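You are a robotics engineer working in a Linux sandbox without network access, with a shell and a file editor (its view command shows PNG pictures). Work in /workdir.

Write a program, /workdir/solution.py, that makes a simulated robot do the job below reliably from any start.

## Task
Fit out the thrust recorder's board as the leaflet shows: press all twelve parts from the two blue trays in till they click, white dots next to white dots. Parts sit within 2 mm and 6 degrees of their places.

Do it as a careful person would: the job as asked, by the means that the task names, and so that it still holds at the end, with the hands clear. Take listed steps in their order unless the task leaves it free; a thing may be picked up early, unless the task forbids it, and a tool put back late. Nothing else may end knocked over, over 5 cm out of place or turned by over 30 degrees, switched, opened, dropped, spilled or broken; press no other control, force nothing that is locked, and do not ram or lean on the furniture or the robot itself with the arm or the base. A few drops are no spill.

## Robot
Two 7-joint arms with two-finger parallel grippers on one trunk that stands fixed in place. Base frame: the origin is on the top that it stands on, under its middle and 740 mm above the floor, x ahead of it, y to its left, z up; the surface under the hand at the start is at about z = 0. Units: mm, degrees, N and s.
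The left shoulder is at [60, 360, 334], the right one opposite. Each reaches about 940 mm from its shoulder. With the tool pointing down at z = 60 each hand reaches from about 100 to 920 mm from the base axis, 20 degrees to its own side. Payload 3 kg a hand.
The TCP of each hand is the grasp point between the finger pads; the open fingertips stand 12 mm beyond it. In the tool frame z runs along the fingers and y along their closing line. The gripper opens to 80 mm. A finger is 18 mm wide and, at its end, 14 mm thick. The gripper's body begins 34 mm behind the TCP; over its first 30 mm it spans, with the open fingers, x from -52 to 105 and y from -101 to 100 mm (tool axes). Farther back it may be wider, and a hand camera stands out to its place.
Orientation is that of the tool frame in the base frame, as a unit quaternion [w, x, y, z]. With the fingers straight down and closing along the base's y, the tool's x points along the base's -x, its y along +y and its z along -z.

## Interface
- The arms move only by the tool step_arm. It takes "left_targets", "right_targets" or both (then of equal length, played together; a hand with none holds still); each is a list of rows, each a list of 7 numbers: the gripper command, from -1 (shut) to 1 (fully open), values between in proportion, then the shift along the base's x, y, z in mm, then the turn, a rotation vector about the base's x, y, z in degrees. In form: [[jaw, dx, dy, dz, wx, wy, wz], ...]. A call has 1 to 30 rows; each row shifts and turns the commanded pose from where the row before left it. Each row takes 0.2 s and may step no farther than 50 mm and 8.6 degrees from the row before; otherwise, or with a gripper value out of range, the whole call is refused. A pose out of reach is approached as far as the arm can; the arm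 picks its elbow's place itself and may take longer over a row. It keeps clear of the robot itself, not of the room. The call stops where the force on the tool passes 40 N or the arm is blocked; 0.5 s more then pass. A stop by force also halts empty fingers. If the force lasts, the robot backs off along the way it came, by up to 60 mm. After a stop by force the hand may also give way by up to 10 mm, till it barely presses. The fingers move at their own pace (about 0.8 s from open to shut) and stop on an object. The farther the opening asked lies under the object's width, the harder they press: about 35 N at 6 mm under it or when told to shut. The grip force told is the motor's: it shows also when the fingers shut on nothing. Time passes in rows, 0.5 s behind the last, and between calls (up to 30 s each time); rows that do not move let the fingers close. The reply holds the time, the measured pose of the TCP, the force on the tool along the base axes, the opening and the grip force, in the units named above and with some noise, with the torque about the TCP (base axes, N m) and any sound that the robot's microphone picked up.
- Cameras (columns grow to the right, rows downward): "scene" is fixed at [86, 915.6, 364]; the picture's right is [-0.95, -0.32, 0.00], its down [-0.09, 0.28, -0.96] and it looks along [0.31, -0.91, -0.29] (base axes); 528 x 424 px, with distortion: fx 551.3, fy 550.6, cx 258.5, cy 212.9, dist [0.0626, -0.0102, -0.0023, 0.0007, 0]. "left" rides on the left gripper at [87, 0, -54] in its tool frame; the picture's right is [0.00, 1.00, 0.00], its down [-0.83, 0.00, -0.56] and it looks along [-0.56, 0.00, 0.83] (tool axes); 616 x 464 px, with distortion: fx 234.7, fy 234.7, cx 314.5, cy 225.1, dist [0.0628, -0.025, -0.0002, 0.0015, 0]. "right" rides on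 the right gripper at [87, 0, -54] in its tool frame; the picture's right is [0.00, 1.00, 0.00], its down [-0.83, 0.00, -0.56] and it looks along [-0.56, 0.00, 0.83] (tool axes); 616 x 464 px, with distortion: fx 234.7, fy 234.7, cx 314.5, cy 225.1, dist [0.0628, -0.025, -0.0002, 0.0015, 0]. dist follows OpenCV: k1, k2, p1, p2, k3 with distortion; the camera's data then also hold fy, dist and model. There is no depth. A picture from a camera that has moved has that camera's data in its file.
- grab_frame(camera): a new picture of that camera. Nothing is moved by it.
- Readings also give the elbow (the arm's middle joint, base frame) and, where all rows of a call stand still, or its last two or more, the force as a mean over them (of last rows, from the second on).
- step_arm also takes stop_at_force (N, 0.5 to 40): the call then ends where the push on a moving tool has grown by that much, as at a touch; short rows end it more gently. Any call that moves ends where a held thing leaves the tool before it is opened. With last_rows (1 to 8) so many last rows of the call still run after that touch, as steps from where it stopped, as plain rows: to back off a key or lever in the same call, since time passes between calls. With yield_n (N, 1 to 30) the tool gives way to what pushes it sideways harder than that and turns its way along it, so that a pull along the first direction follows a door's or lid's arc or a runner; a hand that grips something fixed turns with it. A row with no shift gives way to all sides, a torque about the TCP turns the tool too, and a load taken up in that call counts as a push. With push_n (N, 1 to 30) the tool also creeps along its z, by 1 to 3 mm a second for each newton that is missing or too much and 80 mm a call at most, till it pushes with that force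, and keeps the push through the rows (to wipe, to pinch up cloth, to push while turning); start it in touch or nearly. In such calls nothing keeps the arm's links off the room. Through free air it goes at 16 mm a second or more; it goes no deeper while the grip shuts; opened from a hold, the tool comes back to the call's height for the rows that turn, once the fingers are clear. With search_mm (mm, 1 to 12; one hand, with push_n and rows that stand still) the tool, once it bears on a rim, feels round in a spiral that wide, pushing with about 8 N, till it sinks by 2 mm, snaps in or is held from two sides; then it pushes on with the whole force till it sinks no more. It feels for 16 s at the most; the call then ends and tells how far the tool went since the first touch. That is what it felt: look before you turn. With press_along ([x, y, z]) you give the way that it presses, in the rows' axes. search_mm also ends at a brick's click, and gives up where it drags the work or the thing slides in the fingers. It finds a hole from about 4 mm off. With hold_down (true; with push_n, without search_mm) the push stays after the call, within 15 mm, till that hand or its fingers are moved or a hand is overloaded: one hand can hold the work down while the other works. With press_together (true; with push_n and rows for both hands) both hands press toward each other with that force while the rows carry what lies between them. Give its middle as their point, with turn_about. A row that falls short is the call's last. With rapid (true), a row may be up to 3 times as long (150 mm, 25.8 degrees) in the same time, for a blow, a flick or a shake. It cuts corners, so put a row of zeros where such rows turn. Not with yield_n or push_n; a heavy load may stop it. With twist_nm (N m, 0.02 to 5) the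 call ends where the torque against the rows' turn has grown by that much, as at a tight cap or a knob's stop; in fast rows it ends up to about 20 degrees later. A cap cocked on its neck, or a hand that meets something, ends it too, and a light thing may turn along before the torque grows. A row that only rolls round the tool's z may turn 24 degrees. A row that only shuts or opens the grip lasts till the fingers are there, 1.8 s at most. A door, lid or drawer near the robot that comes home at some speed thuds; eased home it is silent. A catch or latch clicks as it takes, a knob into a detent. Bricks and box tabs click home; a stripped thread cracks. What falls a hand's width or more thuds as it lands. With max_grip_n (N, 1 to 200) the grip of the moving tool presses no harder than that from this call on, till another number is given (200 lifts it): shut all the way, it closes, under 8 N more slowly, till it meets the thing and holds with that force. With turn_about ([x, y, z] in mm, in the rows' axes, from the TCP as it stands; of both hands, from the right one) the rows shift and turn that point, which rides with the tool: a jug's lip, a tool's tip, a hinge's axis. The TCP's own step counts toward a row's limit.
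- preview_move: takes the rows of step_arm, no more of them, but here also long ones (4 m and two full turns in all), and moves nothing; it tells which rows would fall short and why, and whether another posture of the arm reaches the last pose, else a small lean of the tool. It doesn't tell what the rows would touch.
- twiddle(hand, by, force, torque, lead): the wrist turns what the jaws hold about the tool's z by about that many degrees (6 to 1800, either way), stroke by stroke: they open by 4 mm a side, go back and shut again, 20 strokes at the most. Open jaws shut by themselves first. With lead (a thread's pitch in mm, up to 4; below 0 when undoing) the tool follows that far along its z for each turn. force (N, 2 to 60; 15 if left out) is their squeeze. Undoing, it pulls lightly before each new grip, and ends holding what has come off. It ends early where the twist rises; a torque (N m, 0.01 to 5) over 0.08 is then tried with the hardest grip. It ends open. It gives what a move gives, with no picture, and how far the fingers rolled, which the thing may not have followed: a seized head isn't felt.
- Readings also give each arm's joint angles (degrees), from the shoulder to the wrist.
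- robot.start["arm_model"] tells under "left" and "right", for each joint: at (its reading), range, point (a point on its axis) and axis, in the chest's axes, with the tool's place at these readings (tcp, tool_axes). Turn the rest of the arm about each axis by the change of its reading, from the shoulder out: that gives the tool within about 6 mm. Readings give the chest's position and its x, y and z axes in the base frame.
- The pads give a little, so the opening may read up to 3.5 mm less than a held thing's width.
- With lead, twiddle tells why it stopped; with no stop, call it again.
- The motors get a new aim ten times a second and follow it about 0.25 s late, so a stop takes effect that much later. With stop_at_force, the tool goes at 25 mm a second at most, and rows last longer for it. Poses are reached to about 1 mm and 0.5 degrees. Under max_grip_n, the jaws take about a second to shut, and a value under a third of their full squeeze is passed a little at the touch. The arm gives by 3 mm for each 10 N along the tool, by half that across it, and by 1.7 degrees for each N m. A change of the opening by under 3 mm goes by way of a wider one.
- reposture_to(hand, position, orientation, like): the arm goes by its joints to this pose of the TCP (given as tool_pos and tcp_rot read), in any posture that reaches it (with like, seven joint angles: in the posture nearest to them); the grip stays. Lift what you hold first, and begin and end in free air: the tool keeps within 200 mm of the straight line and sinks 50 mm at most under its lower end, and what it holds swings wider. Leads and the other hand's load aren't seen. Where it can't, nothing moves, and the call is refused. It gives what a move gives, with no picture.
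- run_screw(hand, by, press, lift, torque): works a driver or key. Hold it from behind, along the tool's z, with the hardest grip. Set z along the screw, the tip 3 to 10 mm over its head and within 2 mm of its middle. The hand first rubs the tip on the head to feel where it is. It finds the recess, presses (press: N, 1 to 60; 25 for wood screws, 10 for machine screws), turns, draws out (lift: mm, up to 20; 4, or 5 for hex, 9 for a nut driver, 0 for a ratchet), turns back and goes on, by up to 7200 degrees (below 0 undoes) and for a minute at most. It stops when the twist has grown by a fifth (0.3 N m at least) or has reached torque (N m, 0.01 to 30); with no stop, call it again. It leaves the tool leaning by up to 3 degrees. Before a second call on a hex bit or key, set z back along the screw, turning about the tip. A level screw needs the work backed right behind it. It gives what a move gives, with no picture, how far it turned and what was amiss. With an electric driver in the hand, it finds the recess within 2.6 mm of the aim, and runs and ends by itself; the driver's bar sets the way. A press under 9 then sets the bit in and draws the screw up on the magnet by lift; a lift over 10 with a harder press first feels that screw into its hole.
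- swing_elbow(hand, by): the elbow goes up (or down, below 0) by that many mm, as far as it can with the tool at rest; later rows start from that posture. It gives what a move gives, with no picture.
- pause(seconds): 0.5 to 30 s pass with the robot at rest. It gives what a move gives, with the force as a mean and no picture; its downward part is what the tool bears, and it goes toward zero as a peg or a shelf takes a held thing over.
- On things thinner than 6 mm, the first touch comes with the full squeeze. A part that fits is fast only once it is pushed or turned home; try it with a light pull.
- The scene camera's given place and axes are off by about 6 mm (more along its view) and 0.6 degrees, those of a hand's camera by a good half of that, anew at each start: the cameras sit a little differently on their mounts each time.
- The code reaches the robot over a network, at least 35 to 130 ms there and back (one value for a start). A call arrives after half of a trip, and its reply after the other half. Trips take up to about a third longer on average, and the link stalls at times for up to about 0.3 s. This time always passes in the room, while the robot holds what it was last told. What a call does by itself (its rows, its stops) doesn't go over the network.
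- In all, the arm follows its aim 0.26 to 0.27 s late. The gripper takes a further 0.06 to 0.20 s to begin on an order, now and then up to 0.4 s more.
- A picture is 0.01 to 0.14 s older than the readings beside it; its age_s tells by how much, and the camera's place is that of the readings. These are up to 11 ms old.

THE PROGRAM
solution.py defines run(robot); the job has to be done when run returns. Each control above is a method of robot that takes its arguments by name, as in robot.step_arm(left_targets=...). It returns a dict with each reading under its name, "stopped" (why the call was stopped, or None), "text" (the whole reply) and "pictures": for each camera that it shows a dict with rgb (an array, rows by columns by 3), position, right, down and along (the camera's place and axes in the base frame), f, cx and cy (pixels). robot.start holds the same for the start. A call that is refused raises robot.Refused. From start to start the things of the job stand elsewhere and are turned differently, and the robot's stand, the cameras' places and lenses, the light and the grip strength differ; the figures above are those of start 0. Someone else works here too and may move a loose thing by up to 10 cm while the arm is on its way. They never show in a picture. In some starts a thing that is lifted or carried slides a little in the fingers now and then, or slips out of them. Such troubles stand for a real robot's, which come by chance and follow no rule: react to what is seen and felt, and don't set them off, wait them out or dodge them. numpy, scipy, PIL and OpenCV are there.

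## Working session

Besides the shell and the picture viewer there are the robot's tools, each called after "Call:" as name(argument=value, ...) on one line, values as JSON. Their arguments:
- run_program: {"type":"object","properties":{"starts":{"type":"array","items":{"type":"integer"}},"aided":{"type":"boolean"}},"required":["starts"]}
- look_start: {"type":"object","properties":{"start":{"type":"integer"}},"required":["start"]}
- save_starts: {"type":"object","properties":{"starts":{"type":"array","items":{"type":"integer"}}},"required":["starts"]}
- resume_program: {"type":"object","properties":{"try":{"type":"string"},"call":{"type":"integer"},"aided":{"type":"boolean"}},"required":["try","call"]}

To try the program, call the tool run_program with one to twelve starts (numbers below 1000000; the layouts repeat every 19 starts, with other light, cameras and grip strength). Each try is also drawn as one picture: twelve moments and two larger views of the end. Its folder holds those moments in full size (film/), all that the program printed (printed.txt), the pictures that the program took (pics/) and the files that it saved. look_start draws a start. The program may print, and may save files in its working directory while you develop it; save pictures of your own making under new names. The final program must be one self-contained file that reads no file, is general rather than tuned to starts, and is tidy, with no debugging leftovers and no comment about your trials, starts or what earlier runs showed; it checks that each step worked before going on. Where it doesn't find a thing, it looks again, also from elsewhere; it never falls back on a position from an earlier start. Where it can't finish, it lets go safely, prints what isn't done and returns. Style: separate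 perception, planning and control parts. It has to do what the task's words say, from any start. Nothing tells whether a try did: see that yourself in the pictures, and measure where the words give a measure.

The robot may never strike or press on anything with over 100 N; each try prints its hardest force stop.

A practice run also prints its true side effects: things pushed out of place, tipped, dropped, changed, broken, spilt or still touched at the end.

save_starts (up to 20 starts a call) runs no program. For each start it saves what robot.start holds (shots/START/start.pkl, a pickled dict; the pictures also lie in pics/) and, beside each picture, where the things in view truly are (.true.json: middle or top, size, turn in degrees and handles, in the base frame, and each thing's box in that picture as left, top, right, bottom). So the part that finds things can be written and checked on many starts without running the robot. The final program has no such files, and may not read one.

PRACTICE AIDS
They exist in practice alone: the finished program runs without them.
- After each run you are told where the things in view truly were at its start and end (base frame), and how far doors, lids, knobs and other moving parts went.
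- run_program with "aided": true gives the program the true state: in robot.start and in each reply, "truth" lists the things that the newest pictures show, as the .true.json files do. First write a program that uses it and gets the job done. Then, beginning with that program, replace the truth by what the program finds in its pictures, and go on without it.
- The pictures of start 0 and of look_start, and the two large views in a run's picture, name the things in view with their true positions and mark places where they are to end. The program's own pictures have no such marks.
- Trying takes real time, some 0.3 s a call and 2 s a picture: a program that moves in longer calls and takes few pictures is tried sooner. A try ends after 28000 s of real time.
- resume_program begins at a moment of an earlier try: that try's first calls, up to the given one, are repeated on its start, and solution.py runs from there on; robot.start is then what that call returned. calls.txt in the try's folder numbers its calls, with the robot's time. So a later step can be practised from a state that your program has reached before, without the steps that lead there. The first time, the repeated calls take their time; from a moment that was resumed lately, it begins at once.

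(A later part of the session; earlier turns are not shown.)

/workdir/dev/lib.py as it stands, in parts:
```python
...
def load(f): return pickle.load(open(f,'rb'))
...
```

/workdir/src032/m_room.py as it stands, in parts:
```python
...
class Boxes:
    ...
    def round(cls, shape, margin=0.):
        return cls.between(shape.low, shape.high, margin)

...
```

View /workdir/runs/032_start390/film.png

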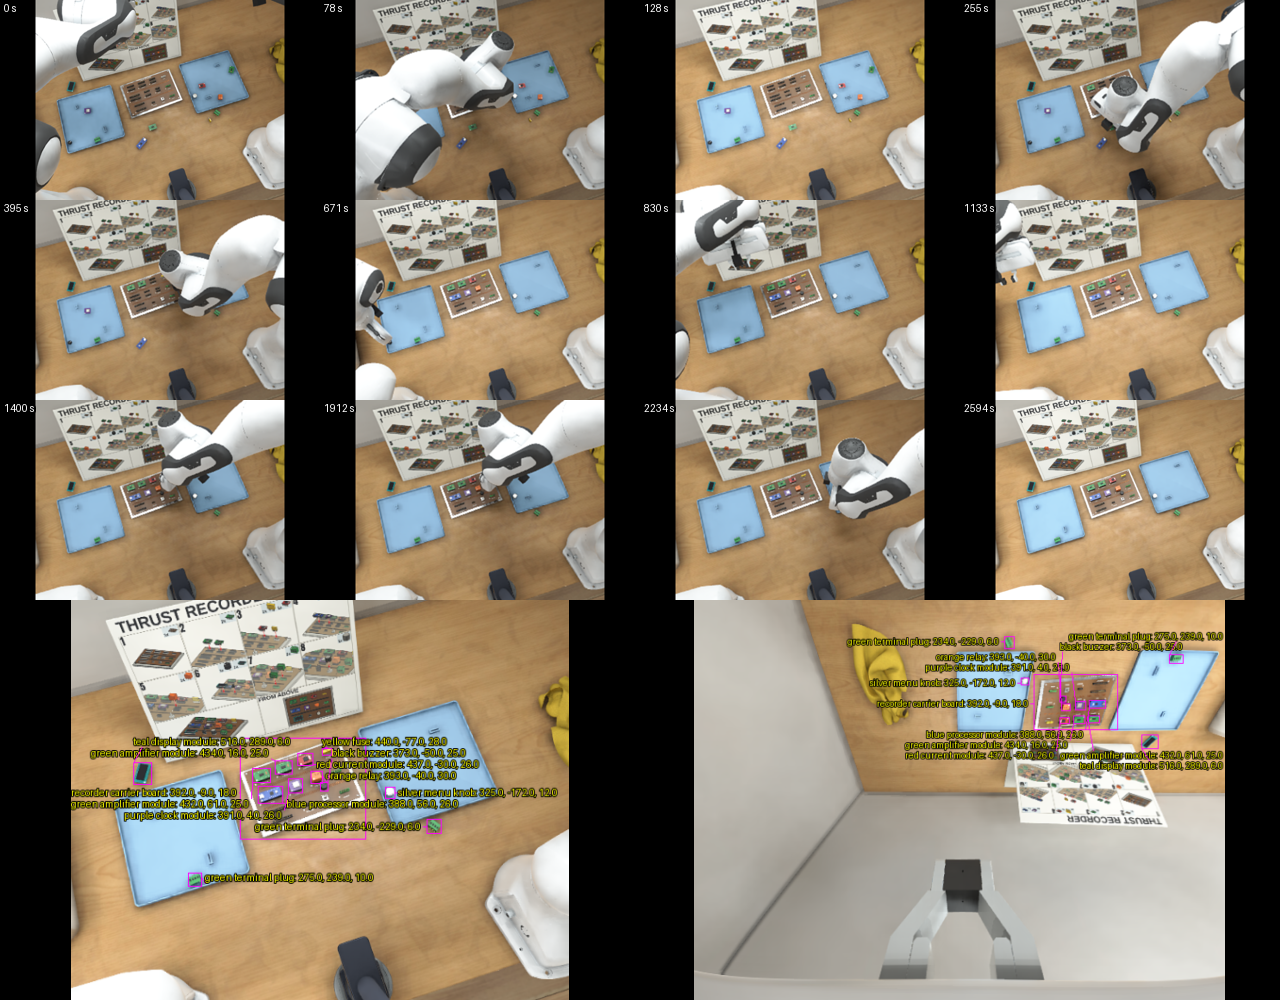

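```bash
cd /workdir; ls runs/032_start390/pics | sed -n '1,6p;150,260p' | grep png | tr '\n' ' '; f=$(ls runs/032_start390/pics/*.json | sed -n 100p); cat $f; echo; cat src/f_parts.py
```

```text
000_left.png 000_right.png 000_scene.png 1267_left.png 1271_left.png 1275_left.png 1279_left.png 127_left.png 1283_left.png 1286_left.png 1290_left.png 1293_left.png 1303_left.png 1307_left.png 1311_left.png 1315_left.png 1322_right.png 1326_right.png 132_left.png 1330_right.png 1334_right.png 1339_right.png 1345_right.png 1351_right.png 1355_right.png 1358_right.png 1362_right.png 1366_right.png 1373_left.png 1377_left.png 1381_left.png 1385_left.png 1388_left.png 1394_left.png 1397_left.png 1408_left.png 140_right.png 1412_left.png 1416_left.png 1420_left.png 1427_right.png 1431_right.png 1435_right.png 1439_right.png 1443_right.png 1449_right.png 144_right.png 1455_right.png 1461_right.png 1465_right.png 1469_right.png 1473_right.png 1480_left.png 1484_left.png 1488_left.png 1493_left.png 1497_left.png 149_right.png 1500_left.png {"position": [238.8, 115.2, 338.2], "right": [-0.0051, 1.0, 0.0018], "down": [1.0, 0.0051, 0.004], "along": [0.004, 0.0019, -1.0], "f": 234.7, "cx": 314.5, "cy": 225.1, "fy": 234.7, "dist": [0.0628, -0.025, -0.0002, 0.0015, 0], "model": "radial", "age_s": 0.024}


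# ======================================================================================================================
# Perception: a close look at a part
# ======================================================================================================================

def in_plain_light(view, hidden):
    """A view as it would be in even light, judged by the table and the trays where they are not hidden."""
    red, green, blue = np.moveaxis(view.rgb + 1e-3, -1, 0)
    wood = (1.1 * green < red) & (red < 1.6 * green) & (.45 * green < blue) & (blue < .85 * green)
    tray = (1.2 * red < blue) & (blue < 1.9 * red) & (1.1 * red < green) & (1.04 * green < blue)
    weight = (((wood | tray) & view.clear & ~hidden) + 1e-4).astype(np.float32)
    level = green / np.where(tray, PAINTS['tray'].colour[1], PAINTS['wood'].colour[1]).astype(np.float32)
    sums = cv2.resize(np.dstack([level * weight, weight]), None, fx=.125, fy=.125, interpolation=cv2.INTER_AREA)
    sums = blur(sums, 3.) + .03 * blur(sums, 12.)
    plain = copy.copy(view)
    plain.rgb = view.rgb / cv2.resize(sums[..., 0] / sums[..., 1], view.size[::-1])[..., None]
    return plain


def rests(kind):
    """The ways in which a part may lie, each with how unlikely it is: on its pins, a side, an end or its head."""
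    upright, head = (np.eye(3), 0.), (rot(X * 180), 1.)
    if kind.is_flat:
        return [upright, head] + [(rot(X * 85 * sign), 2.) for sign in (1, -1)]
    if kind is KNOB:  # its outline is much the same however it lies
        return [upright]
    if kind is BUZZER:
        return [upright, head, (rot(X * 90), .5)] + [(rot(X * 37 * sign), 1.) for sign in (1, -1)]
    signs = (1, -1) if kind.key == 360 else (1,)
    return [upright, head] + [(rot(axis * 90 * sign), odds) for axis, odds in ((X, 0.), (Y, 1.)) for sign in signs]


def end_for_end(kind, pose):
    """The pose at which a part's body fills the same room with its top and its foot swapped."""
    return pose @ Pose(2 * kind.body.mean(0), rot(X * 180))


def lowest(kind, pose):
    """The height of a part's lowest point."""
    return float(pose(kind.shape.corners)[:, 2].min())


def looks_of(shape, pose):
    """The material that each shade looks like. A knob that isn't upright mirrors the lamps, or else the floor."""
    if shape is not KNOB.shape or pose.R[2, 2] > .9:
        return shape.materials
    rises = dict(zip(shape.shade_of, shape.normals @ pose.R[2]))
    return ['cap' if rises[number] > .3 else 'pin' for number in sorted(rises)]


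class Evidence:
    """For the pixels of a patch, how much better each material explains them than what is known to be there."""

    FLOOR = .3

    def __init__(self, patch, known):
        self.patch, self.view, self.maps = patch, patch.view, {}
        self.ground = sum(PAINTS[name].likelihood(patch.image) for name in ('wood', 'tray')) / 2
        for shape, pose in known:
            for material, mask in self.masks(shape, pose).items():
                near = grow(mask, 2)
                self.ground[near] = np.maximum(self.ground[near], PAINTS[material].likelihood(patch.image[near]))

    def masks(self, shape, pose):
        """For each material of a shape, the pixels that it covers."""
        if self.view.depth(pose(shape.box)).min() < 20:
            return {}
        self.patch.shape, looks = shape, looks_of(shape, pose)
        names = sorted(set(looks))
        canvas = np.array([0] + [names.index(name) + 1 for name in looks], np.uint8)[self.patch.draw(pose)]
        seen = np.flatnonzero(np.bincount(canvas.ravel()))
        return {names[number - 1]: canvas == number for number in seen if number}

    def of(self, material):
        if material not in self.maps:
            odds = (PAINTS[material].likelihood(self.patch.image) + self.FLOOR) / (self.ground + self.FLOOR)
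            self.maps[material] = (np.log(odds) * self.patch.clear * (material != 'pin')).astype(np.float32)
        return self.maps[material]

    def scores(self, shape, pose, reach):
        """The evidence for a shape at a pose, for each shift of its drawing by up to so many pixels."""
        total = np.zeros((2 * reach + 1,) * 2, np.float32)
        for material, mask in self.masks(shape, pose).items():
            x, y, width, height = cv2.boundingRect(mask.astype(np.uint8))
            field = np.pad(self.of(material), reach)[y:y + height + 2 * reach, x:x + width + 2 * reach]
            total += cv2.matchTemplate(field, mask[y:y + height, x:x + width].astype(np.float32), cv2.TM_CCORR)
        return total

    def marks(self, kind, pose):
        """The evidence for white dots and dark holes, in light or shade: how they differ from the face round them."""
        masks, image, total = self.masks(kind.shape, pose), self.patch.image, 0.
        for material, measure in (('dot', image.min(2) + .03), ('hole', 1 / (image.max(2) + .03))):
            if material in masks and kind.colour in masks:
                mark = masks[material] & self.patch.clear
                ring = masks[kind.colour] & grow(mark, 3) & ~grow(mark, 1)
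                if ring.any():
                    total += float(np.clip(np.log(measure[mark] / np.median(measure[ring])) / .04 - 3, -5, 10).sum())
        return total

    def comb(self, shape, pose):
        """The evidence for a few pins, which mirror all colours: how they stand out from the gaps between them."""
        pins, *gaps = (self.masks(shape, pose @ Pose(shift * X)).get('pin') for shift in (0, 2.55, -2.55))
        if pins is None or any(gap is None for gap in gaps):
            return 0.
        step = self.patch.image[pins].mean(0) - np.mean([self.patch.image[gap].mean(0) for gap in gaps], axis=0)
        return float(pins.sum() * min(norm(step) / .02, 8))

    def details(self, kind, pose):
        """The evidence for those small things that tell which way round a part is."""
        return self.marks(kind, pose) + (kind in (PLUG, BUZZER) and self.comb(kind.shape, pose))


def gather(views, place, radius, known):
    """The evidence round a place in each of the views that show it."""
    room = Shape([block('', 0, 0, 2 * radius, 2 * radius, -14, 18)])
    return [Evidence(patch, known) for patch in (Patch(view, room, Pose(place), 4) for view in views) if patch.usable]


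def weigh(clues, kind, pose):
    """The evidence for a part at a pose: in all, and for each pixel that it covers."""
    layers = [clue.of(material)[mask & clue.patch.clear] for clue in clues
              for material, mask in clue.masks(kind.shape, pose).items()]
    total, count = float(sum(layer.sum() for layer in layers)), sum(layer.size for layer in layers)
    return total + sum(clue.details(kind, pose) for clue in clues), total / max(count, 100)


def fit_part(kind, views, pose, slack, steps=COARSE_TO_FINE, axes=np.eye(3)):
    return align([Patch(view, kind.shape, pose) for view in views], pose, np.array(slack, float), steps, axes)


def rough_poses(kind, clues, place, floor, reach):
    """For every way of lying and every turn, the best place near the given one; the likeliest first."""
    shape, span = kind.shape, np.arange(-reach, reach + .1, .7)
    offsets = np.stack(np.meshgrid(span, span, [0, 2, 4, 6.5, 9, 12]), -1).reshape(-1, 3)
    guesses = []
    for rest, odds in rests(kind):
        middle = np.array([*place[:2], floor - lowest(kind, Pose(-rest @ shape.middle, rest))])
        shifts = [np.round(clue.view.project(middle + offsets) - clue.view.project(middle)).astype(int)
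                  for clue in clues]
        for yaw in range(0, kind.key if abs(rest[2, 2]) > .5 else 360, 12):
            turn = rot(Z * yaw) @ rest
            pose, total = Pose(middle - turn @ shape.middle, turn), 0
            for clue, shift in zip(clues, shifts):
                most = abs(shift).max()
                total = total + clue.scores(shape, pose, most)[shift[:, 1] + most, shift[:, 0] + most]
            guesses.append((total.max() * (1 - .03 * odds), odds, pose.shifted(offsets[total.argmax()])))
    return sorted(guesses, key=first, reverse=True)


def likely_starts(kind, clues, place, floor, reach):
    """The few likeliest rough poses that are quite unlike each other, with how unlikely each way of lying is."""
    starts = []
    for _, odds, pose in rough_poses(kind, clues, place, floor, reach):
        if len(starts) < 6 - 2 * kind.is_round and all(kind.turn_of_outline(pose, other) > 35 for _, other in starts):
            starts.append((odds, pose))
    if kind is BUZZER:
        odds, pose = starts[0]
        starts.append((odds, end_for_end(kind, pose)))
    return starts


def best_roll(kind, clues, pose):
    """The turn about its own axis that brings a part's dot and pins to where the views show them."""
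    return max((Pose(R=rot(Z * roll)) for roll in range(0, kind.key, 10 if kind.is_round else 180)),
               key=lambda turn: sum(clue.details(kind, pose @ turn) for clue in clues))


SAMPLE_PITCH = .15


def sampled(view, pose, channel):
    """How light (as a logarithm) a view shows a pose's xy plane; and each sample's distance from the origin."""
    grid = np.stack(np.meshgrid(*[np.arange(-60, 61) * SAMPLE_PITCH] * 2, [0.]), -1)[:, :, 0]
    light = cv2.remap(channel(view.rgb, axis=2), np.float32(view.project(pose(grid))), None, cv2.INTER_CUBIC)
    return np.log(light.clip(0) + .03), np.linalg.norm(grid, axis=2)


def stripes(view, place):
    """How strongly a view shows stripes on the level at a place, and along which direction."""
    light, radius = sampled(view, Pose(place), np.min)
    sizes, ways = np.linalg.eigh(np.cov(np.stack(np.gradient(light, SAMPLE_PITCH)[::-1])[:, radius < 4.5]))
    return np.sqrt(sizes[1] - sizes[0]), np.r_[ways[:, 0], 0]


def shows_bore(view, pose):
    """Whether a view shows a spot, darker than all round it, where the knob at this pose would have its bore."""
    light, radius = sampled(view, pose, np.max)
    light, ring = blur(light, .7 / SAMPLE_PITCH), np.round(circle(0, 0, 0, 4.8 / SAMPLE_PITCH)[:, :2]).astype(int)
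    around = np.percentile([np.roll(light, shift, (0, 1)) for shift in ring], 25, axis=0)
    return (around - light)[radius < 3].max() > .2


def knob_at_rest(views, pose, floor):
    """How the knob lies, given its pose if it stood: on its side it shows its ribs above, and its foot has a bore.

    Also tells whether any view shows one of its ends well enough.
    """
    middle = pose(KNOB.shape.middle)
    ribs = [stripes(view, middle + KNOB.height / 2 * Z) for view in views]
    if min(ribs, key=first)[0] > .07:
        turn, middle = least_turn(Z, ribs[0][1]), views[0].on_level(views[0].project(middle), floor + KNOB.body[1, 0])
        pose = Pose(middle - turn @ KNOB.shape.middle, turn)
    ends = [(abs(angle_between(view.camera.p - end.p, -end.R[:, 2]) - 45), view, end)
            for view in views for end in (pose, end_for_end(KNOB, pose))]
    misfit, view, end = min(ends, key=first)
    if misfit > 25:
        return pose, False
    return end if shows_bore(view, end) else end_for_end(KNOB, end), True


def relay_at_rest(clues, pose):
    """How the relay lies, which is as high as it is wide: by its dot, or else its pins. Also tells if the dot shows."""
    def evidence(twin):
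        return sum(clue.marks(RELAY, twin) + clue.comb(RELAY.shape, twin) / 10 for clue in clues)

    body = Pose(RELAY.body.mean(0))
    pose = max((pose @ body @ Pose(R=rot(X * roll) @ rot(Z * turn)) @ body.inv()
                for roll in range(0, 360, 90) for turn in (0, 180)), key=evidence)
    return pose, sum(clue.marks(RELAY, pose) for clue in clues) > 100


Finding = collections.namedtuple('Finding', 'kind pose strength margin')


def recognise(kinds, views, place, floor, known, reach=7):
    """Which of the kinds lies near a place, and how, by views in plain light. None if none of them does.

    The finding's strength is its evidence for each pixel, its margin the share by which it beats any other reading.
    """
    clues = gather(views, [*place[:2], floor + 10], max(kind.radius for kind in kinds) + reach, known)
    if len(clues) < min(len(views), 2):
        return None
    found = []
    for kind in kinds:
        for odds, pose in likely_starts(kind, clues, place, floor, reach):
            pose = fit_part(kind, views, pose, [4, 4, 3, .1, .1, 8], (2., 1., 1., 0., 0., 0.))
            if kind is BUZZER:
                pose = pose @ best_roll(kind, clues, pose)
            found.append((weigh(clues, kind, pose)[0] * (1 - .03 * odds), odds, kind, pose))
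    for _, odds, kind, pose in sorted(found, key=first, reverse=True)[:3]:
        tilted = fit_part(kind, views, pose, [4, 4, 4, 15, 15, 8])
        if norm(pose.twist_to(tilted)[3:5]) > 7 + 8 * kind.is_round:
            found.append((weigh(clues, kind, tilted)[0] * (.98 - .03 * odds), odds, kind, tilted))
    evidence, _, kind, pose = max(found, key=first)
    rival = max([0] + [one[0] for one in found if one[2] is not kind or kind.turn_of_outline(one[3], pose) > 45])
    pose, is_clear = fit_part(kind, views, pose, [4, 4, 3, .1, .1, 30], FINE), True
    if kind is KNOB:
        pose, is_clear = knob_at_rest(views, pose, floor)
    elif kind is RELAY:
        pose, is_clear = relay_at_rest(clues, pose)
    strength = min(weigh([clue], kind, pose)[1] for clue in clues)
    return Finding(kind, pose, strength, (1 - rival / evidence) * is_clear) if strength > .6 else None


def refit(kind, views, pose, known, slack):
    """A part's pose by new views, given a close one; and the strength of the evidence for it in the last view."""
    pose = fit_part(kind, views, pose, slack)
    return pose, weigh(gather(views[-1:], pose(kind.shape.middle), kind.radius + 3, known), kind, pose)[1]


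def slid_to_fit(kind, views, pose, direction, reach):
    """A pose slid along a direction to where the views show the part. Fingers beside the part don't mislead this."""
    patches = [patch for patch in (Patch(view, kind.shape, pose, 28) for view in views) if patch.usable]
    clues = gather(views, pose(kind.shape.middle), kind.radius + reach, ())

    def misfit(slide):
        slid = pose.shifted(slide * direction)
        return (sum(patch.unlikeness(slid) + .02 * abs(slide) for patch in patches)
                - .4 * sum(weigh([clue], kind, slid)[1] for clue in clues))

    return pose.shifted(direction * min(sorted(np.arange(-reach, reach + .1, .5), key=abs), key=misfit))


def buzzer_spin(view, pose):
    """How far the buzzer is turned from a pose, by the line from its sound hole to its dot; 0 if they don't show."""
    light, radius = sampled(view, pose @ Pose(15.05 * Z), np.min)
    light = np.clip(light - np.median(light[radius < 5.5]), -.05, .55)
    hole, dot = (blur(light, .6 * size) - blur(light, 1.3 * size) for size in np.array([1.2, 1.75]) / SAMPLE_PITCH)

    def likeness(spin):
        shift = np.c_[np.eye(2), -(rot(Z * spin) @ BUZZER_DOT)[:2] / SAMPLE_PITCH]
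        return np.sqrt((hole.clip(0) * cv2.warpAffine(dot, shift, dot.shape).clip(0))[radius < 2.5].max())

    spin = max(range(-48, 49), key=likeness)
    return spin if likeness(spin) > .1 else 0


def spun_to_fit(view, pose):
    """The held buzzer's pose, turned toward what a view shows. Seen aslant, its dot tells most on the near side."""
    spin = buzzer_spin(view, pose)
    doubt = 1.6 if angle_between(BUZZER_DOT, pose.inv()(view.camera.p) * FLAT[:3]) < 60 else 3.5
    return pose @ Pose(R=rot(Z * spin * (1 if abs(spin) > 2.5 * doubt else 4 / (4 + doubt ** 2))))


def fit_grip(view, kind, grip, side, is_sideways):
    """A held part's pose in the tool's frame, given the one it had and the side that it is held from.

    One view tells little about distance, so the part is taken to have slid only up or down, or else only sideways.
    """
    pose = view.tool @ grip
    up, line = pose.R @ side, view.tool.R[:, 1]
    axes = np.array([np.cross(line, up), line, up]).T
    way, slack = (axes[:, 0], [1, 1, .1]) if is_sideways else (up, [.1, 1, 1])
    pose = fit_part(kind, [view], slid_to_fit(kind, [view], pose, way, 6), slack + [.3, .3, 1], (0.,) * 4, axes)
    return view.tool.inv() @ (spun_to_fit(view, pose) if kind is BUZZER and side[2] > .7 else pose)


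def fit_offered(kind, givers_view, views, pose):
    """A part that one hand holds out, by that hand's view and the other's views of its top.

    Gives its pose, the turn about its axis that puts its dot right, and the evidence for that dot. The cameras face
    each other, so the edges tell little about its place along the line between them.
    """
    ray = unit(pose(kind.shape.middle) - givers_view.camera.p)
    pose = fit_part(kind, [givers_view] + views, slid_to_fit(kind, views, pose, ray, 6), [2, 2, .2, 1.5, 1.5, 1.5],
                    (1., 1., 0., 0., 0., 0.), least_turn(Z, ray))
    clues = gather(views, pose(kind.shape.middle), kind.radius + 3, ())
    facing = best_roll(kind, clues, pose)
    if kind.is_round:
        facing = pose.inv() @ fit_part(kind, views, pose @ facing, [.01, .01, .01, .01, .01, 10], FINE, pose.R)
    return pose, facing, sum(clue.marks(kind, pose @ facing) for clue in clues)
```

```bash
cd /workdir; sed -n 1,190p src/m_room.py; cat dev/lib.py | head -60
```

```text
# ======================================================================================================================
# Planning: what stands where
# ======================================================================================================================

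class Boxes:
    """A set of boxes, each with its middle, its axes (as columns) and its half sizes."""

    def __init__(self, middles=(), axes=(), halves=()):
        self.middles, self.halves = np.reshape(middles, (-1, 3)), np.reshape(halves, (-1, 3))
        self.axes = np.reshape(axes, (-1, 3, 3))
        self.extents = np.einsum('nij,nj->ni', abs(self.axes), self.halves)

    @classmethod
    def between(cls, low, high, margin=0.):
        low, high = np.reshape(low, (-1, 3)), np.reshape(high, (-1, 3))
        return cls((low + high) / 2, [np.eye(3)] * len(low), (high - low) / 2 + margin)

    @classmethod
    def round(cls, shape, margin=0.):
        return cls.between(shape.low, shape.high, margin)

    @classmethod
    def column(cls, place, radius, z0, z1, count=3):
        return cls([[*place[:2], (z0 + z1) / 2]] * count, [rot(Z * 180 * step / count) for step in range(count)],
                   [[radius, radius * np.tan(np.pi / 2 / count), (z1 - z0) / 2]] * count)

    @classmethod
    def rod(cls, start, end, radius=2.):
        return cls((start + end) / 2, least_turn(Z, end - start), [radius, radius, norm(end - start) / 2])

    def at(self, *poses):
        """The set at a pose, or a copy of it at each of several."""
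        return Boxes([pose(self.middles) for pose in poses], [pose.R @ self.axes for pose in poses],
                     [self.halves] * len(poses))

    def __add__(self, other):
        return Boxes(*(np.concatenate(pair) for pair in zip((self.middles, self.axes, self.halves),
                                                            (other.middles, other.axes, other.halves))))

    def bottom(self):
        return float((self.middles - self.extents)[:, 2].min())

    def distances(self, points):
        """How far each of the points is from the nearest box."""
        inside = points.reshape(1, -1, 3) @ self.axes - self.middles[:, None] @ self.axes
        beyond = np.maximum(abs(inside) - self.halves[:, None], 0)
        return np.linalg.norm(beyond, axis=2).min(0).reshape(points.shape[:-1])

    def gap(self, other, enough=10.):
        """A lower bound of the distance between the two sets, up to `enough`; below zero where they overlap."""
        apart = abs(self.middles[:, None] - other.middles) - self.extents[:, None] - other.extents
        i, j = np.nonzero(apart.max(2) < enough)
        if not len(i):
            return enough
        one, two = self.axes[i].transpose(0, 2, 1), other.axes[j].transpose(0, 2, 1)
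        lines = np.concatenate([one, two, np.cross(one[:, :, None], two[:, None]).reshape(-1, 9, 3)], axis=1)
        lengths = np.linalg.norm(lines, axis=2)
        gaps = (abs(lines @ (self.middles[i] - other.middles[j])[..., None])
                - abs(lines @ self.axes[i]) @ self.halves[i][..., None]
                - abs(lines @ other.axes[j]) @ other.halves[j][..., None])[..., 0]
        return min(enough, float(np.where(lengths > .05, gaps / np.maximum(lengths, .05), -np.inf).max(1).min()))


SHOULDERS = {'left': np.array([60., 360, 334]), 'right': np.array([60., -360, 334])}
# The trunk and the columns under the shoulders, with the margin that the robot keeps round them.
ROBOT_BOXES = sum((Boxes.column(shoulder, radius, z0, z1, 8) for shoulder in SHOULDERS.values()
                   for radius, z0, z1 in ((85, 0, 400), (102, 40, 90))), Boxes.between([-100, -50, 0], [50, 50, 900]))
HAND_BOXES = Boxes.round(Shape(HAND_SOLIDS), 2.) + Boxes.round(Shape(WRIST_SOLIDS), 5.)
FAR_HALF = Boxes.between([545, -2000, 0], [2000, 2000, 300])  # kept clear of till it is known what stands there
CLUTTER_HEIGHT = 80.


@functools.lru_cache(maxsize=None)
def hand_boxes(opening):
    return Boxes.round(Shape(finger_solids(opening))) + HAND_BOXES


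def boxes_over(mask, chart, height, band=10):
    """Boxes of one height that cover a mask on a chart."""
    lows, highs = [], []
    for column in range(0, mask.shape[1], band):
        steps = np.flatnonzero(np.diff(np.r_[0, mask[:, column:column + band].any(1), 0]))
        for start, end in steps.reshape(-1, 2):
            used = column + np.flatnonzero(mask[start:end, column:column + band].any(0))
            lows.append(chart.places([used[0], start]))
            highs.append(chart.places([used[-1], end], height))
    return Boxes.between(lows, highs, 5.)


def standing_bounds(shape):
    """The bounds of what stands up from the deck in a socket's shape."""
    tall = shape.high[:, 2] > DECK_Z
    return shape.low[tall].min(0), shape.high[tall].max(0)


class Part:
    """A loose part: at first only a place and the kinds that it may be, after a close look its kind and pose."""

    def __init__(self, kinds, place, is_likely=True):
        self.kinds, self.place, self.is_likely = kinds, place, is_likely
        self.pose, self.views = None, []

    @property
    def kind(self):
        return self.kinds[0]

    def identify(self, kind, pose, views):
        self.kinds, self.place, self.is_likely = (kind,), pose(kind.shape.middle), True
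        self.pose, self.views = pose, views

    def forget(self):
        self.pose, self.views = None, []

    def is_piece_of(self, other):
        """Whether this is only a spot on another part that has been looked at closely."""
        if other is self or other.pose is None or (self.pose and self.kind.radius >= other.kind.radius):
            return False
        return Boxes.column(self.place, 1, self.place[2] - 3, self.place[2] + 3).gap(other.boxes()) < 0

    def boxes(self):
        if self.pose is None:
            return Boxes.column(self.place, max(kind.radius for kind in self.kinds) + 2, 0, 26)
        return Boxes.between(*self.kind.shape.bounds, .3).at(self.pose)


class Scene:
    """All that is known about the table."""

    def __init__(self):
        self.board, self.leaflet, self.seated = None, None, []
        self.trays, self.parts = [], []
        self.tried = set()  # the sockets at which a part has been let go
        self.free_span = np.array([-500., 500])  # between which y there is no wall; at first only what the robot fills
        self.standing, self.small = FAR_HALF, Boxes()

    @property
    def bulky(self):
        right, left = self.free_span
        walls = Boxes.between([[-900, left, 0], [-900, right - 500, 0]], [[900, left + 500, 2000], [900, right, 2000]])
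        return ROBOT_BOXES + walls + self.standing

    def note_room(self, right, left):
        self.free_span = np.array([min(self.free_span[0], right), max(self.free_span[1], left)])

    def note_leaflet(self, overview, margin):
        self.leaflet = overview.find_leaflet()
        self.standing = (Boxes.round(LEAFLET, margin).at(self.leaflet @ LEAFLET_LEAN)
                         + Boxes.between([LEAFLET_DEPTH + 15, -2000, 0], [600, 2000, 2000]).at(self.leaflet))

    def note_all(self, overview):
        """Takes in all that a new survey shows."""
        self.note_leaflet(overview, 4.)
        self.trays = overview.find_trays()
        self.small = Boxes()
        for tray in self.trays:
            stands, pose = overview.find_stands(tray)
            self.small += Boxes.between(TRAY.low[1:], TRAY.high[1:], .3).at(tray) + Boxes.round(stands, .3).at(pose)
        leaflet = grow(overview.covered_by(LEAFLET, self.leaflet @ LEAFLET_LEAN, 10), 2)
        board = grow(overview.footprint(BOARD_BASE, self.board), 2)
        trays = [grow(overview.footprint(TRAY, tray), 5) for tray in self.trays]
        bulk, clutter = overview.find_clutter(np.any([leaflet, grow(board, 5)] + trays, axis=0))
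        self.standing += boxes_over(clutter, overview.chart, CLUTTER_HEIGHT)
        self.note_room(*overview.find_table())
        weight = np.select([leaflet | bulk, grow(clutter, 5), board], [0, .2, .5], 1)
        self.parts = []  # so that the parts known so far aren't taken for background
        found = sorted(overview.find_parts(weight, self.known(), self.seated), key=first, reverse=True)
        self.parts = [Part(kinds, place, is_likely) for strength, kinds, place, is_likely in found
                      if strength > (.08 if is_likely else .2) and ROBOT_BOXES.distances(place) > 14]
        self.parts += [Part((socket.kind,), (self.board @ socket.seat)(socket.kind.shape.middle), False)
                       for socket in self.tried if socket not in self.seated]

    def allow_for_tumbled(self, kind):
        """A flat part on its edge shows mostly black from above, so what was taken for the buzzer may be one."""
        for part in self.parts:
            if kind.is_flat and BUZZER in part.kinds:
                part.kinds += (kind,)

    def wants_a_look(self, part):
        """Whether a part is likely there, but has only been seen from afar."""
        return part in self.parts and part.pose is None and part.is_likely

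    def note_part(self, part, finding, views):
        """Takes in a close look at a part. If it seems to lie about on the floor, it most likely does."""
        kind, pose = finding.kind, finding.pose
        height = lowest(kind, pose) - self.floor_at(pose(kind.shape.middle))
        part.identify(kind, pose.shifted(-.7 * height * Z * (height < 2.5)), views)
        self.parts = [one for one in self.parts if not any(one.is_piece_of(other) for other in self.parts)]

import glob,pickle,os,sys,time,json
for _f in sorted(glob.glob('/workdir/src/[a-y]_*.py')): exec(compile(open(_f).read(),_f,'exec'))
np.set_printoptions(precision=2,suppress=True,linewidth=170)
def load(f): return pickle.load(open(f,'rb'))
def tile(ims,cols,out='/workdir/dev/v.png'):
    h=max(i.shape[0] for i in ims); w=max(i.shape[1] for i in ims)
    ims=[cv2.copyMakeBorder(i,0,h-i.shape[0],0,w-i.shape[1],0) for i in ims]
    while len(ims)%cols: ims.append(ims[0]*0)
    cv2.imwrite(out,np.vstack([np.hstack(ims[i:i+cols]) for i in range(0,len(ims),cols)]))
def overlay(patch,pose,px=220,text='',lines=True):
    im=np.clip(patch.image[...,::-1]*255,0,255).astype(np.uint8)
    im=cv2.resize(im,None,fx=4,fy=4,interpolation=cv2.INTER_CUBIC)
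    if lines and pose is not None:
        c=patch.draw(pose,4); e=(c!=np.roll(c,1,0))|(c!=np.roll(c,1,1)); im[e]=(255,0,255)
    s=px/max(im.shape[:2]); im=np.ascontiguousarray(cv2.resize(im,None,fx=s,fy=s,interpolation=cv2.INTER_AREA)[::-1,::-1])
    cv2.putText(im,text,(2,11),0,.38,(255,255,255),1); return im
def mounts(run): return {h:(Pose(m[0],m[1]),Pose(m[2],m[3])) for h,m in load(f'{run}/mounts.pkl').items()}
def getview(f,mount=None):
    d=load(f); h=d['hand']
    v=View(d['pic'],mount or mounts(os.path.dirname(f))[h][0]); v.tool=v.told@Pose(*d['eye']).inv(); v.truth=d['truth']; v.hand=h; v.width=d['width']
    v.clear&=~grow(v.outline(Shape(finger_solids(d['width'])+HAND_SOLIDS[:1]),v.tool),4); return v
def u8(im): return np.ascontiguousarray(np.clip(im[...,::-1]*255,0,255).astype(np.uint8))
KN={'amplifier':AMPLIFIER,'current':CURRENT,'processor':PROCESSOR,'clock':CLOCK,'display':DISPLAY,'relay':RELAY,'buzzer':BUZZER,'terminal':PLUG,'fuse':FUSE,'menu':KNOB}
def fitfile(f):
    n,p,R=load(f); return [k for k in KINDS if k.name==n][0],Pose(p,R)
```

```bash
cd /workdir/dev; sed -n 190,225p ../src/m_room.py; sed -n 1,75p ../src/d_view.py; cat > raw.py <<'E'
from lib import *
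import re
def frames(run):
    out=[]
    for f in glob.glob(f'/workdir/runs/{run}/pics/*.json'):
        m=re.match(r'(\d+)_(left|right)\.json',os.path.basename(f))
        if m: out.append((int(m[1]),m[2],f))
    return sorted(out)
def picture(f):
    d=json.load(open(f)); d['rgb']=cv2.imread(f[:-5]+'.png')[...,::-1].copy(); return d
if __name__=='__main__':
    a,b=int(sys.argv[2]),int(sys.argv[3])
    for n,h,f in frames(sys.argv[1]):
        if a<=n<=b:
            d=json.load(open(f)); p,al=np.array(d['position']),np.array(d['along']); print(n,h[0],np.round(p),np.round(p-al*(p[2]-20)/al[2])[:2] if al[2]<-.1 else '',end=' | ')
E
python3 raw.py 032_start390 0 200; echo; echo; python3 raw.py 032_start390 650 1130
```

```text
    def known(self, without=None):
        """The shapes and poses of the board and of the parts that have been looked at closely, but for one part."""
        seated = [socket for socket in self.seated if socket is not without]
        return ([(shape, self.board) for shape in [BOARD_BASE, DECK] + board_shapes(seated)]
                + [(part.kind.shape, part.pose) for part in self.parts if part.pose and part is not without])

    def obstacles(self, without=None):
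        """All that a hand must keep clear of, but for one part or socket, the table and the trays' floors."""
        boxes = self.bulky + self.small
        if self.board:
            shapes = [shape for socket, shape in zip(SOCKETS, board_shapes(self.seated)) if socket is not without]
            bounds = np.array([BOARD_BASE.bounds] + [standing_bounds(shape) for shape in shapes])
            boxes += Boxes.between(bounds[:, 0], bounds[:, 1]).at(self.board)
        return sum((part.boxes() for part in self.parts if part.is_likely and part is not without), boxes)

    def is_at_seat(self, kind, pose, socket):
        """Whether a part at this pose stands in a socket, be it home or not."""
        seat = self.board @ socket.seat
        return norm((pose.p - seat.p)[:2]) < 2.5 and kind.turn_between(pose, seat) < MOST_TURN + 2 * (kind is KNOB)

    def floor_at(self, place):
        """The height of what a part at this place would stand on."""
        def is_over(shape, pose):
            return bool((abs(pose.inv()(place)[:2]) < shape.bounds[1, :2]).all())

        on_tray = any(is_over(TRAY, tray) for tray in self.trays)
        return self.board.p[2] + (DECK_Z if is_over(BOARD_BASE, self.board) else TRAY_FLOOR_Z if on_tray else 0)


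# ======================================================================================================================
# Planning: ways for the hands
# ======================================================================================================================

DOWN = np.diag([-1., 1, -1])
WRIST_MIDDLE, WRIST_RANGE = {'left': -45., 'right': 45.}, 160.


# ======================================================================================================================
# Perception: pictures, and fitting shapes to them
# ======================================================================================================================

def blur(image, sigma):
    return cv2.GaussianBlur(image, (0, 0), sigma, borderType=cv2.BORDER_REPLICATE).reshape(image.shape)


def grow(mask, radius):
    kernel = cv2.getStructuringElement(cv2.MORPH_ELLIPSE, (2 * radius + 1, 2 * radius + 1))
    return cv2.dilate(mask.astype(np.uint8), kernel) > 0


def fill_in(image, known):
    """The image with its unknown pixels replaced by the nearby known ones."""
    weight = known.astype(np.float32)[..., None]
    both = np.concatenate([image * weight, weight], axis=2)
    size = (both.shape[1], both.shape[0])
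    wide = cv2.resize(blur(cv2.resize(both, None, fx=.25, fy=.25, interpolation=cv2.INTER_AREA), 2.), size)
    mix = blur(both, 1.5) + 3e-3 * wide + 1e-6 * both.mean((0, 1))
    return mix[..., :3] / np.maximum(mix[..., 3:], 1e-12)


def camera_of(picture):
    u, _, vt = np.linalg.svd(np.array([picture['right'], picture['down'], picture['along']], float).T)
    return Pose(picture['position'], u @ vt)


class View:
    """A hand's picture freed of lens distortion. `eye` is the camera's pose on the tool, `clear` the usable pixels."""

    lens_maps = {}

    def __init__(self, picture, hand, tool, eye):
        self.hand, self.tool, self.camera = hand, tool, tool @ eye
        self.focal = np.array([picture['f'], picture.get('fy', picture['f'])])
        self.centre = np.array([picture['cx'], picture['cy']])
        self.size = picture['rgb'].shape[:2]
        lens = (*self.focal, *self.centre, *picture.get('dist', np.zeros(5)), *self.size)
        if lens not in self.lens_maps:
            matrix = np.array([[lens[0], 0, lens[2]], [0, lens[1], lens[3]], [0, 0, 1]])
            self.lens_maps[lens] = cv2.initUndistortRectifyMap(matrix, np.array(lens[4:9]), None, matrix,
                                                               self.size[::-1], cv2.CV_32FC1)
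        across, down = self.lens_maps[lens]
        self.rgb = cv2.remap(np.ascontiguousarray(picture['rgb']), across, down, cv2.INTER_CUBIC,
                             borderMode=cv2.BORDER_REPLICATE).astype(np.float32) / 255
        self.clear = self.whole = (across > 1) & (across < self.size[1] - 2) & (down > 1) & (down < self.size[0] - 2)

    def mounted(self, eye):
        """The same view, with the camera at another place on the tool."""
        view = copy.copy(self)
        view.camera = self.tool @ eye
        return view

    def without(self, shape, pose):
        """The same view, with a shape masked out."""
        view = copy.copy(self)
        view.clear = self.clear & ~grow(self.outline(shape, pose), 4)
        return view

    def colour_cast(self):
        """How the camera tints each colour, judged by the table, which must fill much of the view."""
        hues = (self.rgb + 1e-3) / (self.rgb[..., 1:2] + 1e-3) / WOOD_HUE
        return np.median(hues[self.clear & (abs(np.log(hues)) < .25).all(2)], axis=0)

    def unmasked(self):
        view = copy.copy(self)
        view.clear = self.whole
        return view

    def depth(self, points):
        return (np.asarray(points, float) - self.camera.p) @ self.camera.R[:, 2]

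0 l [466.  83. 308.] [661.  83.] | 0 r [ 422. -334.  395.] [ 676. -333.] | 15 l [389.  82. 339.] [390.  80.] | 23 r [389. -81. 339.] [391. -79.] | 29 r [399.  41. 172.] [405.  42.] | 34 r [302. -86. 138.] [406. -58.] | 40 r [375.  24. 167.] [401. -20.] | 44 r [353. -51. 172.] [364. -55.] | 50 r [324. -31. 152.] [381.  38.] | 54 r [396. -50. 167.] [396.   2.] | 73 l [396.  39. 173.] [402.  38.] | 77 l [299. -31. 139.] [402. -60.] | 84 l [389.  32. 168.] [389. -20.] | 87 l [352. -49. 172.] [359. -59.] | 94 l [296.   7. 151.] [381.  36.] | 97 l [372. -44. 168.] [397.  -0.] | 119 l [389.  61. 339.] [390.  60.] | 123 l [239. 151. 339.] [240. 150.] | 127 l [388. 231. 339.] [389. 231.] | 132 l [388. 401. 340.] [389. 401.] | 140 r [390. -81. 340.] [391. -81.] | 144 r [ 240. -150.  340.] [ 242. -150.] | 149 r [ 390. -250.  340.] [ 392. -249.] | 153 r [ 390. -418.  340.] [ 391. -421.] | 158 r [ 384. -353.  140.] [ 414. -353.] | 161 r [ 306. -353.  115.] [ 371. -353.] | 169 r [ 374. -372.  155.] [ 375. -369.] | 188 r [ 288. -116.  152.] [ 285. -113.] | 196 r [ 275. -102.  136.] [249. -87.] | 199 r [ 358. -149.   87.] [ 296. -115.] | 

655 r [355. -45. 339.] [356. -44.] | 659 r [ 240. -134.  339.] [ 242. -134.] | 663 r [ 355. -214.  340.] [ 356. -214.] | 667 r [ 356. -384.  339.] [ 356. -384.] | 674 l [353.  96. 339.] [355.  97.] | 678 l [238. 167. 338.] [240. 168.] | 682 l [354. 266. 339.] [354. 267.] | 687 l [354. 436. 339.] [353. 437.] | 691 l [ 328. -171.  138.] [ 298. -172.] | 694 l [ 408. -123.   94.] [ 342. -161.] | 700 l [389.  26. 339.] [390.  26.] | 704 l [238. 132. 338.] [239. 132.] | 708 l [388. 195. 340.] [389. 196.] | 712 l [390. 366. 338.] [390. 366.] | 719 r [ 390. -114.  339.] [ 391. -114.] | 723 r [ 241. -168.  340.] [ 240. -167.] | 728 r [ 390. -283.  339.] [ 391.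 -285.] | 732 r [ 389. -455.  339.] [ 391. -456.] | 736 r [ 324. -176.  139.] [ 339. -149.] | 739 r [ 285. -241.  112.] [ 317. -187.] | 748 r [405. -11. 339.] [406. -11.] | 752 r [ 241. -116.  340.] [ 242. -116.] | 756 r [ 405. -180.  341.] [ 407. -181.] | 760 r [ 405. -351.  339.] [ 407. -349.] | 768 l [404. 131. 339.] [404. 133.] | 772 l [238. 186. 339.] [240. 184.] | 776 l [404. 300. 339.] [405. 300.] | 780 l [403. 470. 339.] [404. 470.] | 785 l [ 326. -170.  138.] [ 296. -170.] | 788 l [ 404. -173.  116.] [ 338. -173.] | 797 l [512. 689. 225.] [512. 693.] | 801 l [360. 720. 166.] [446. 670.] | 805 l [432. 802. 165.] [433. 765.] | 813 l [449. 681. 163.] [546. 681.] | 817 l [240. 115. 339.] [240. 116.] | 821 l [353. 160. 340.] [353. 160.] | 825 l [354. 331. 339.] [355. 331.] | 832 r [355. -10. 339.] [357.  -9.] | 836 r [ 355. -151.  340.] [ 356. -150.] | 840 r [ 240. -186.  340.] [ 241. -185.] | 844 r [ 355. -319.  339.] [ 356. -319.] | 848 r [ 354. -490.  339.] [ 355. -490.] | 853 r [ 322. -178.  140.] [ 337. -151.] | 859 r [ 363. -240.  122.] [ 328. -180.] | 866 r [ 404. -172.  121.] [ 335. -171.] | 875 l [252. 454. 179.] [344. 508.] | 880 l [332. 324. 158.] [299. 343.] | 887 l [ 324. -156.  139.] [ 293. -157.] | 890 l [ 398. -162.  112.] [ 335. -161.] | 901 l [389.  62. 338.] [390.  61.] | 905 l [238. 150. 339.] [239. 150.] | 909 l [388. 231. 339.] [389. 231.] | 913 l [389. 401. 340.] [389. 400.] | 920 r [390. -80. 340.] [390. -80.] | 924 r [ 240. -150.  340.] [ 241. -150.] | 928 r [ 390. -250.  340.] [ 390. -250.] | 932 r [ 390. -421.  340.] [ 390. -418.] | 936 r [ 324. -176.  137.] [ 339. -149.] | 939 r [ 285. -242.  116.] [ 317. -186.] | 946 r [355. -46. 339.] [357. -47.] | 950 r [ 239. -132.  339.] [ 242. -133.] | 955 r [ 355. -215.  340.] [ 356. -216.] | 959 r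 [ 355. -386.  340.] [ 355. -385.] | 966 l [353.  96. 339.] [355.  96.] | 970 l [238. 168. 339.] [239. 169.] | 974 l [354. 266. 339.] [355. 266.] | 978 l [353. 435. 339.] [355. 436.] | 982 l [ 328. -172.  136.] [ 298. -172.] | 985 l [ 402. -172.  112.] [ 339. -171.] | 995 l [388.  26. 339.] [390.  26.] | 999 l [238. 133. 339.] [240. 133.] | 1003 l [388. 196. 340.] [389. 196.] | 1007 l [387. 368. 338.] [389. 367.] | 1015 r [ 390. -114.  340.] [ 390. -115.] | 1019 r [ 240. -168.  340.] [ 242. -168.] | 1023 r [ 390. -285.  340.] [ 391. -287.] | 1027 r [ 390. -456.  340.] [ 391. -456.] | 1031 r [ 322. -177.  140.] [ 338. -150.] | 1034 r [ 284. -242.  116.] [ 317. -185.] | 1040 r [405.  -9. 340.] [406. -11.] | 1044 r [ 240. -115.  340.] [ 242. -115.] | 1048 r [ 406. -180.  340.] [ 405. -181.] | 1052 r [ 405. -350.  341.] [ 406. -352.] | 1059 l [403. 130. 338.] [406. 130.] | 1063 l [238. 185. 339.] [239. 186.] | 1068 l [404. 300. 338.] [405. 302.] | 1072 l [403. 470. 339.] [405. 471.] | 1078 l [ 329. -172.  139.] [ 298. -172.] | 1081 l [ 410. -124.   95.] [ 344. -162.] | 1091 l [537. 699. 223.] [535. 702.] | 1094 l [482. 782. 142.] [546. 672.] | 1097 l [346. 743. 160.] [428. 695.] | 1106 l [238. 116. 339.] [241. 115.] | 1110 l [353. 161. 338.] [356. 161.] | 1114 l [355. 331. 338.] [354. 332.] | 1121 r [356. -10. 339.] [358.  -9.] | 1126 r [ 355. -150.  339.] [ 357. -150.] | 1129 r [ 242. -186.  338.] [ 241. -186.] | 
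```

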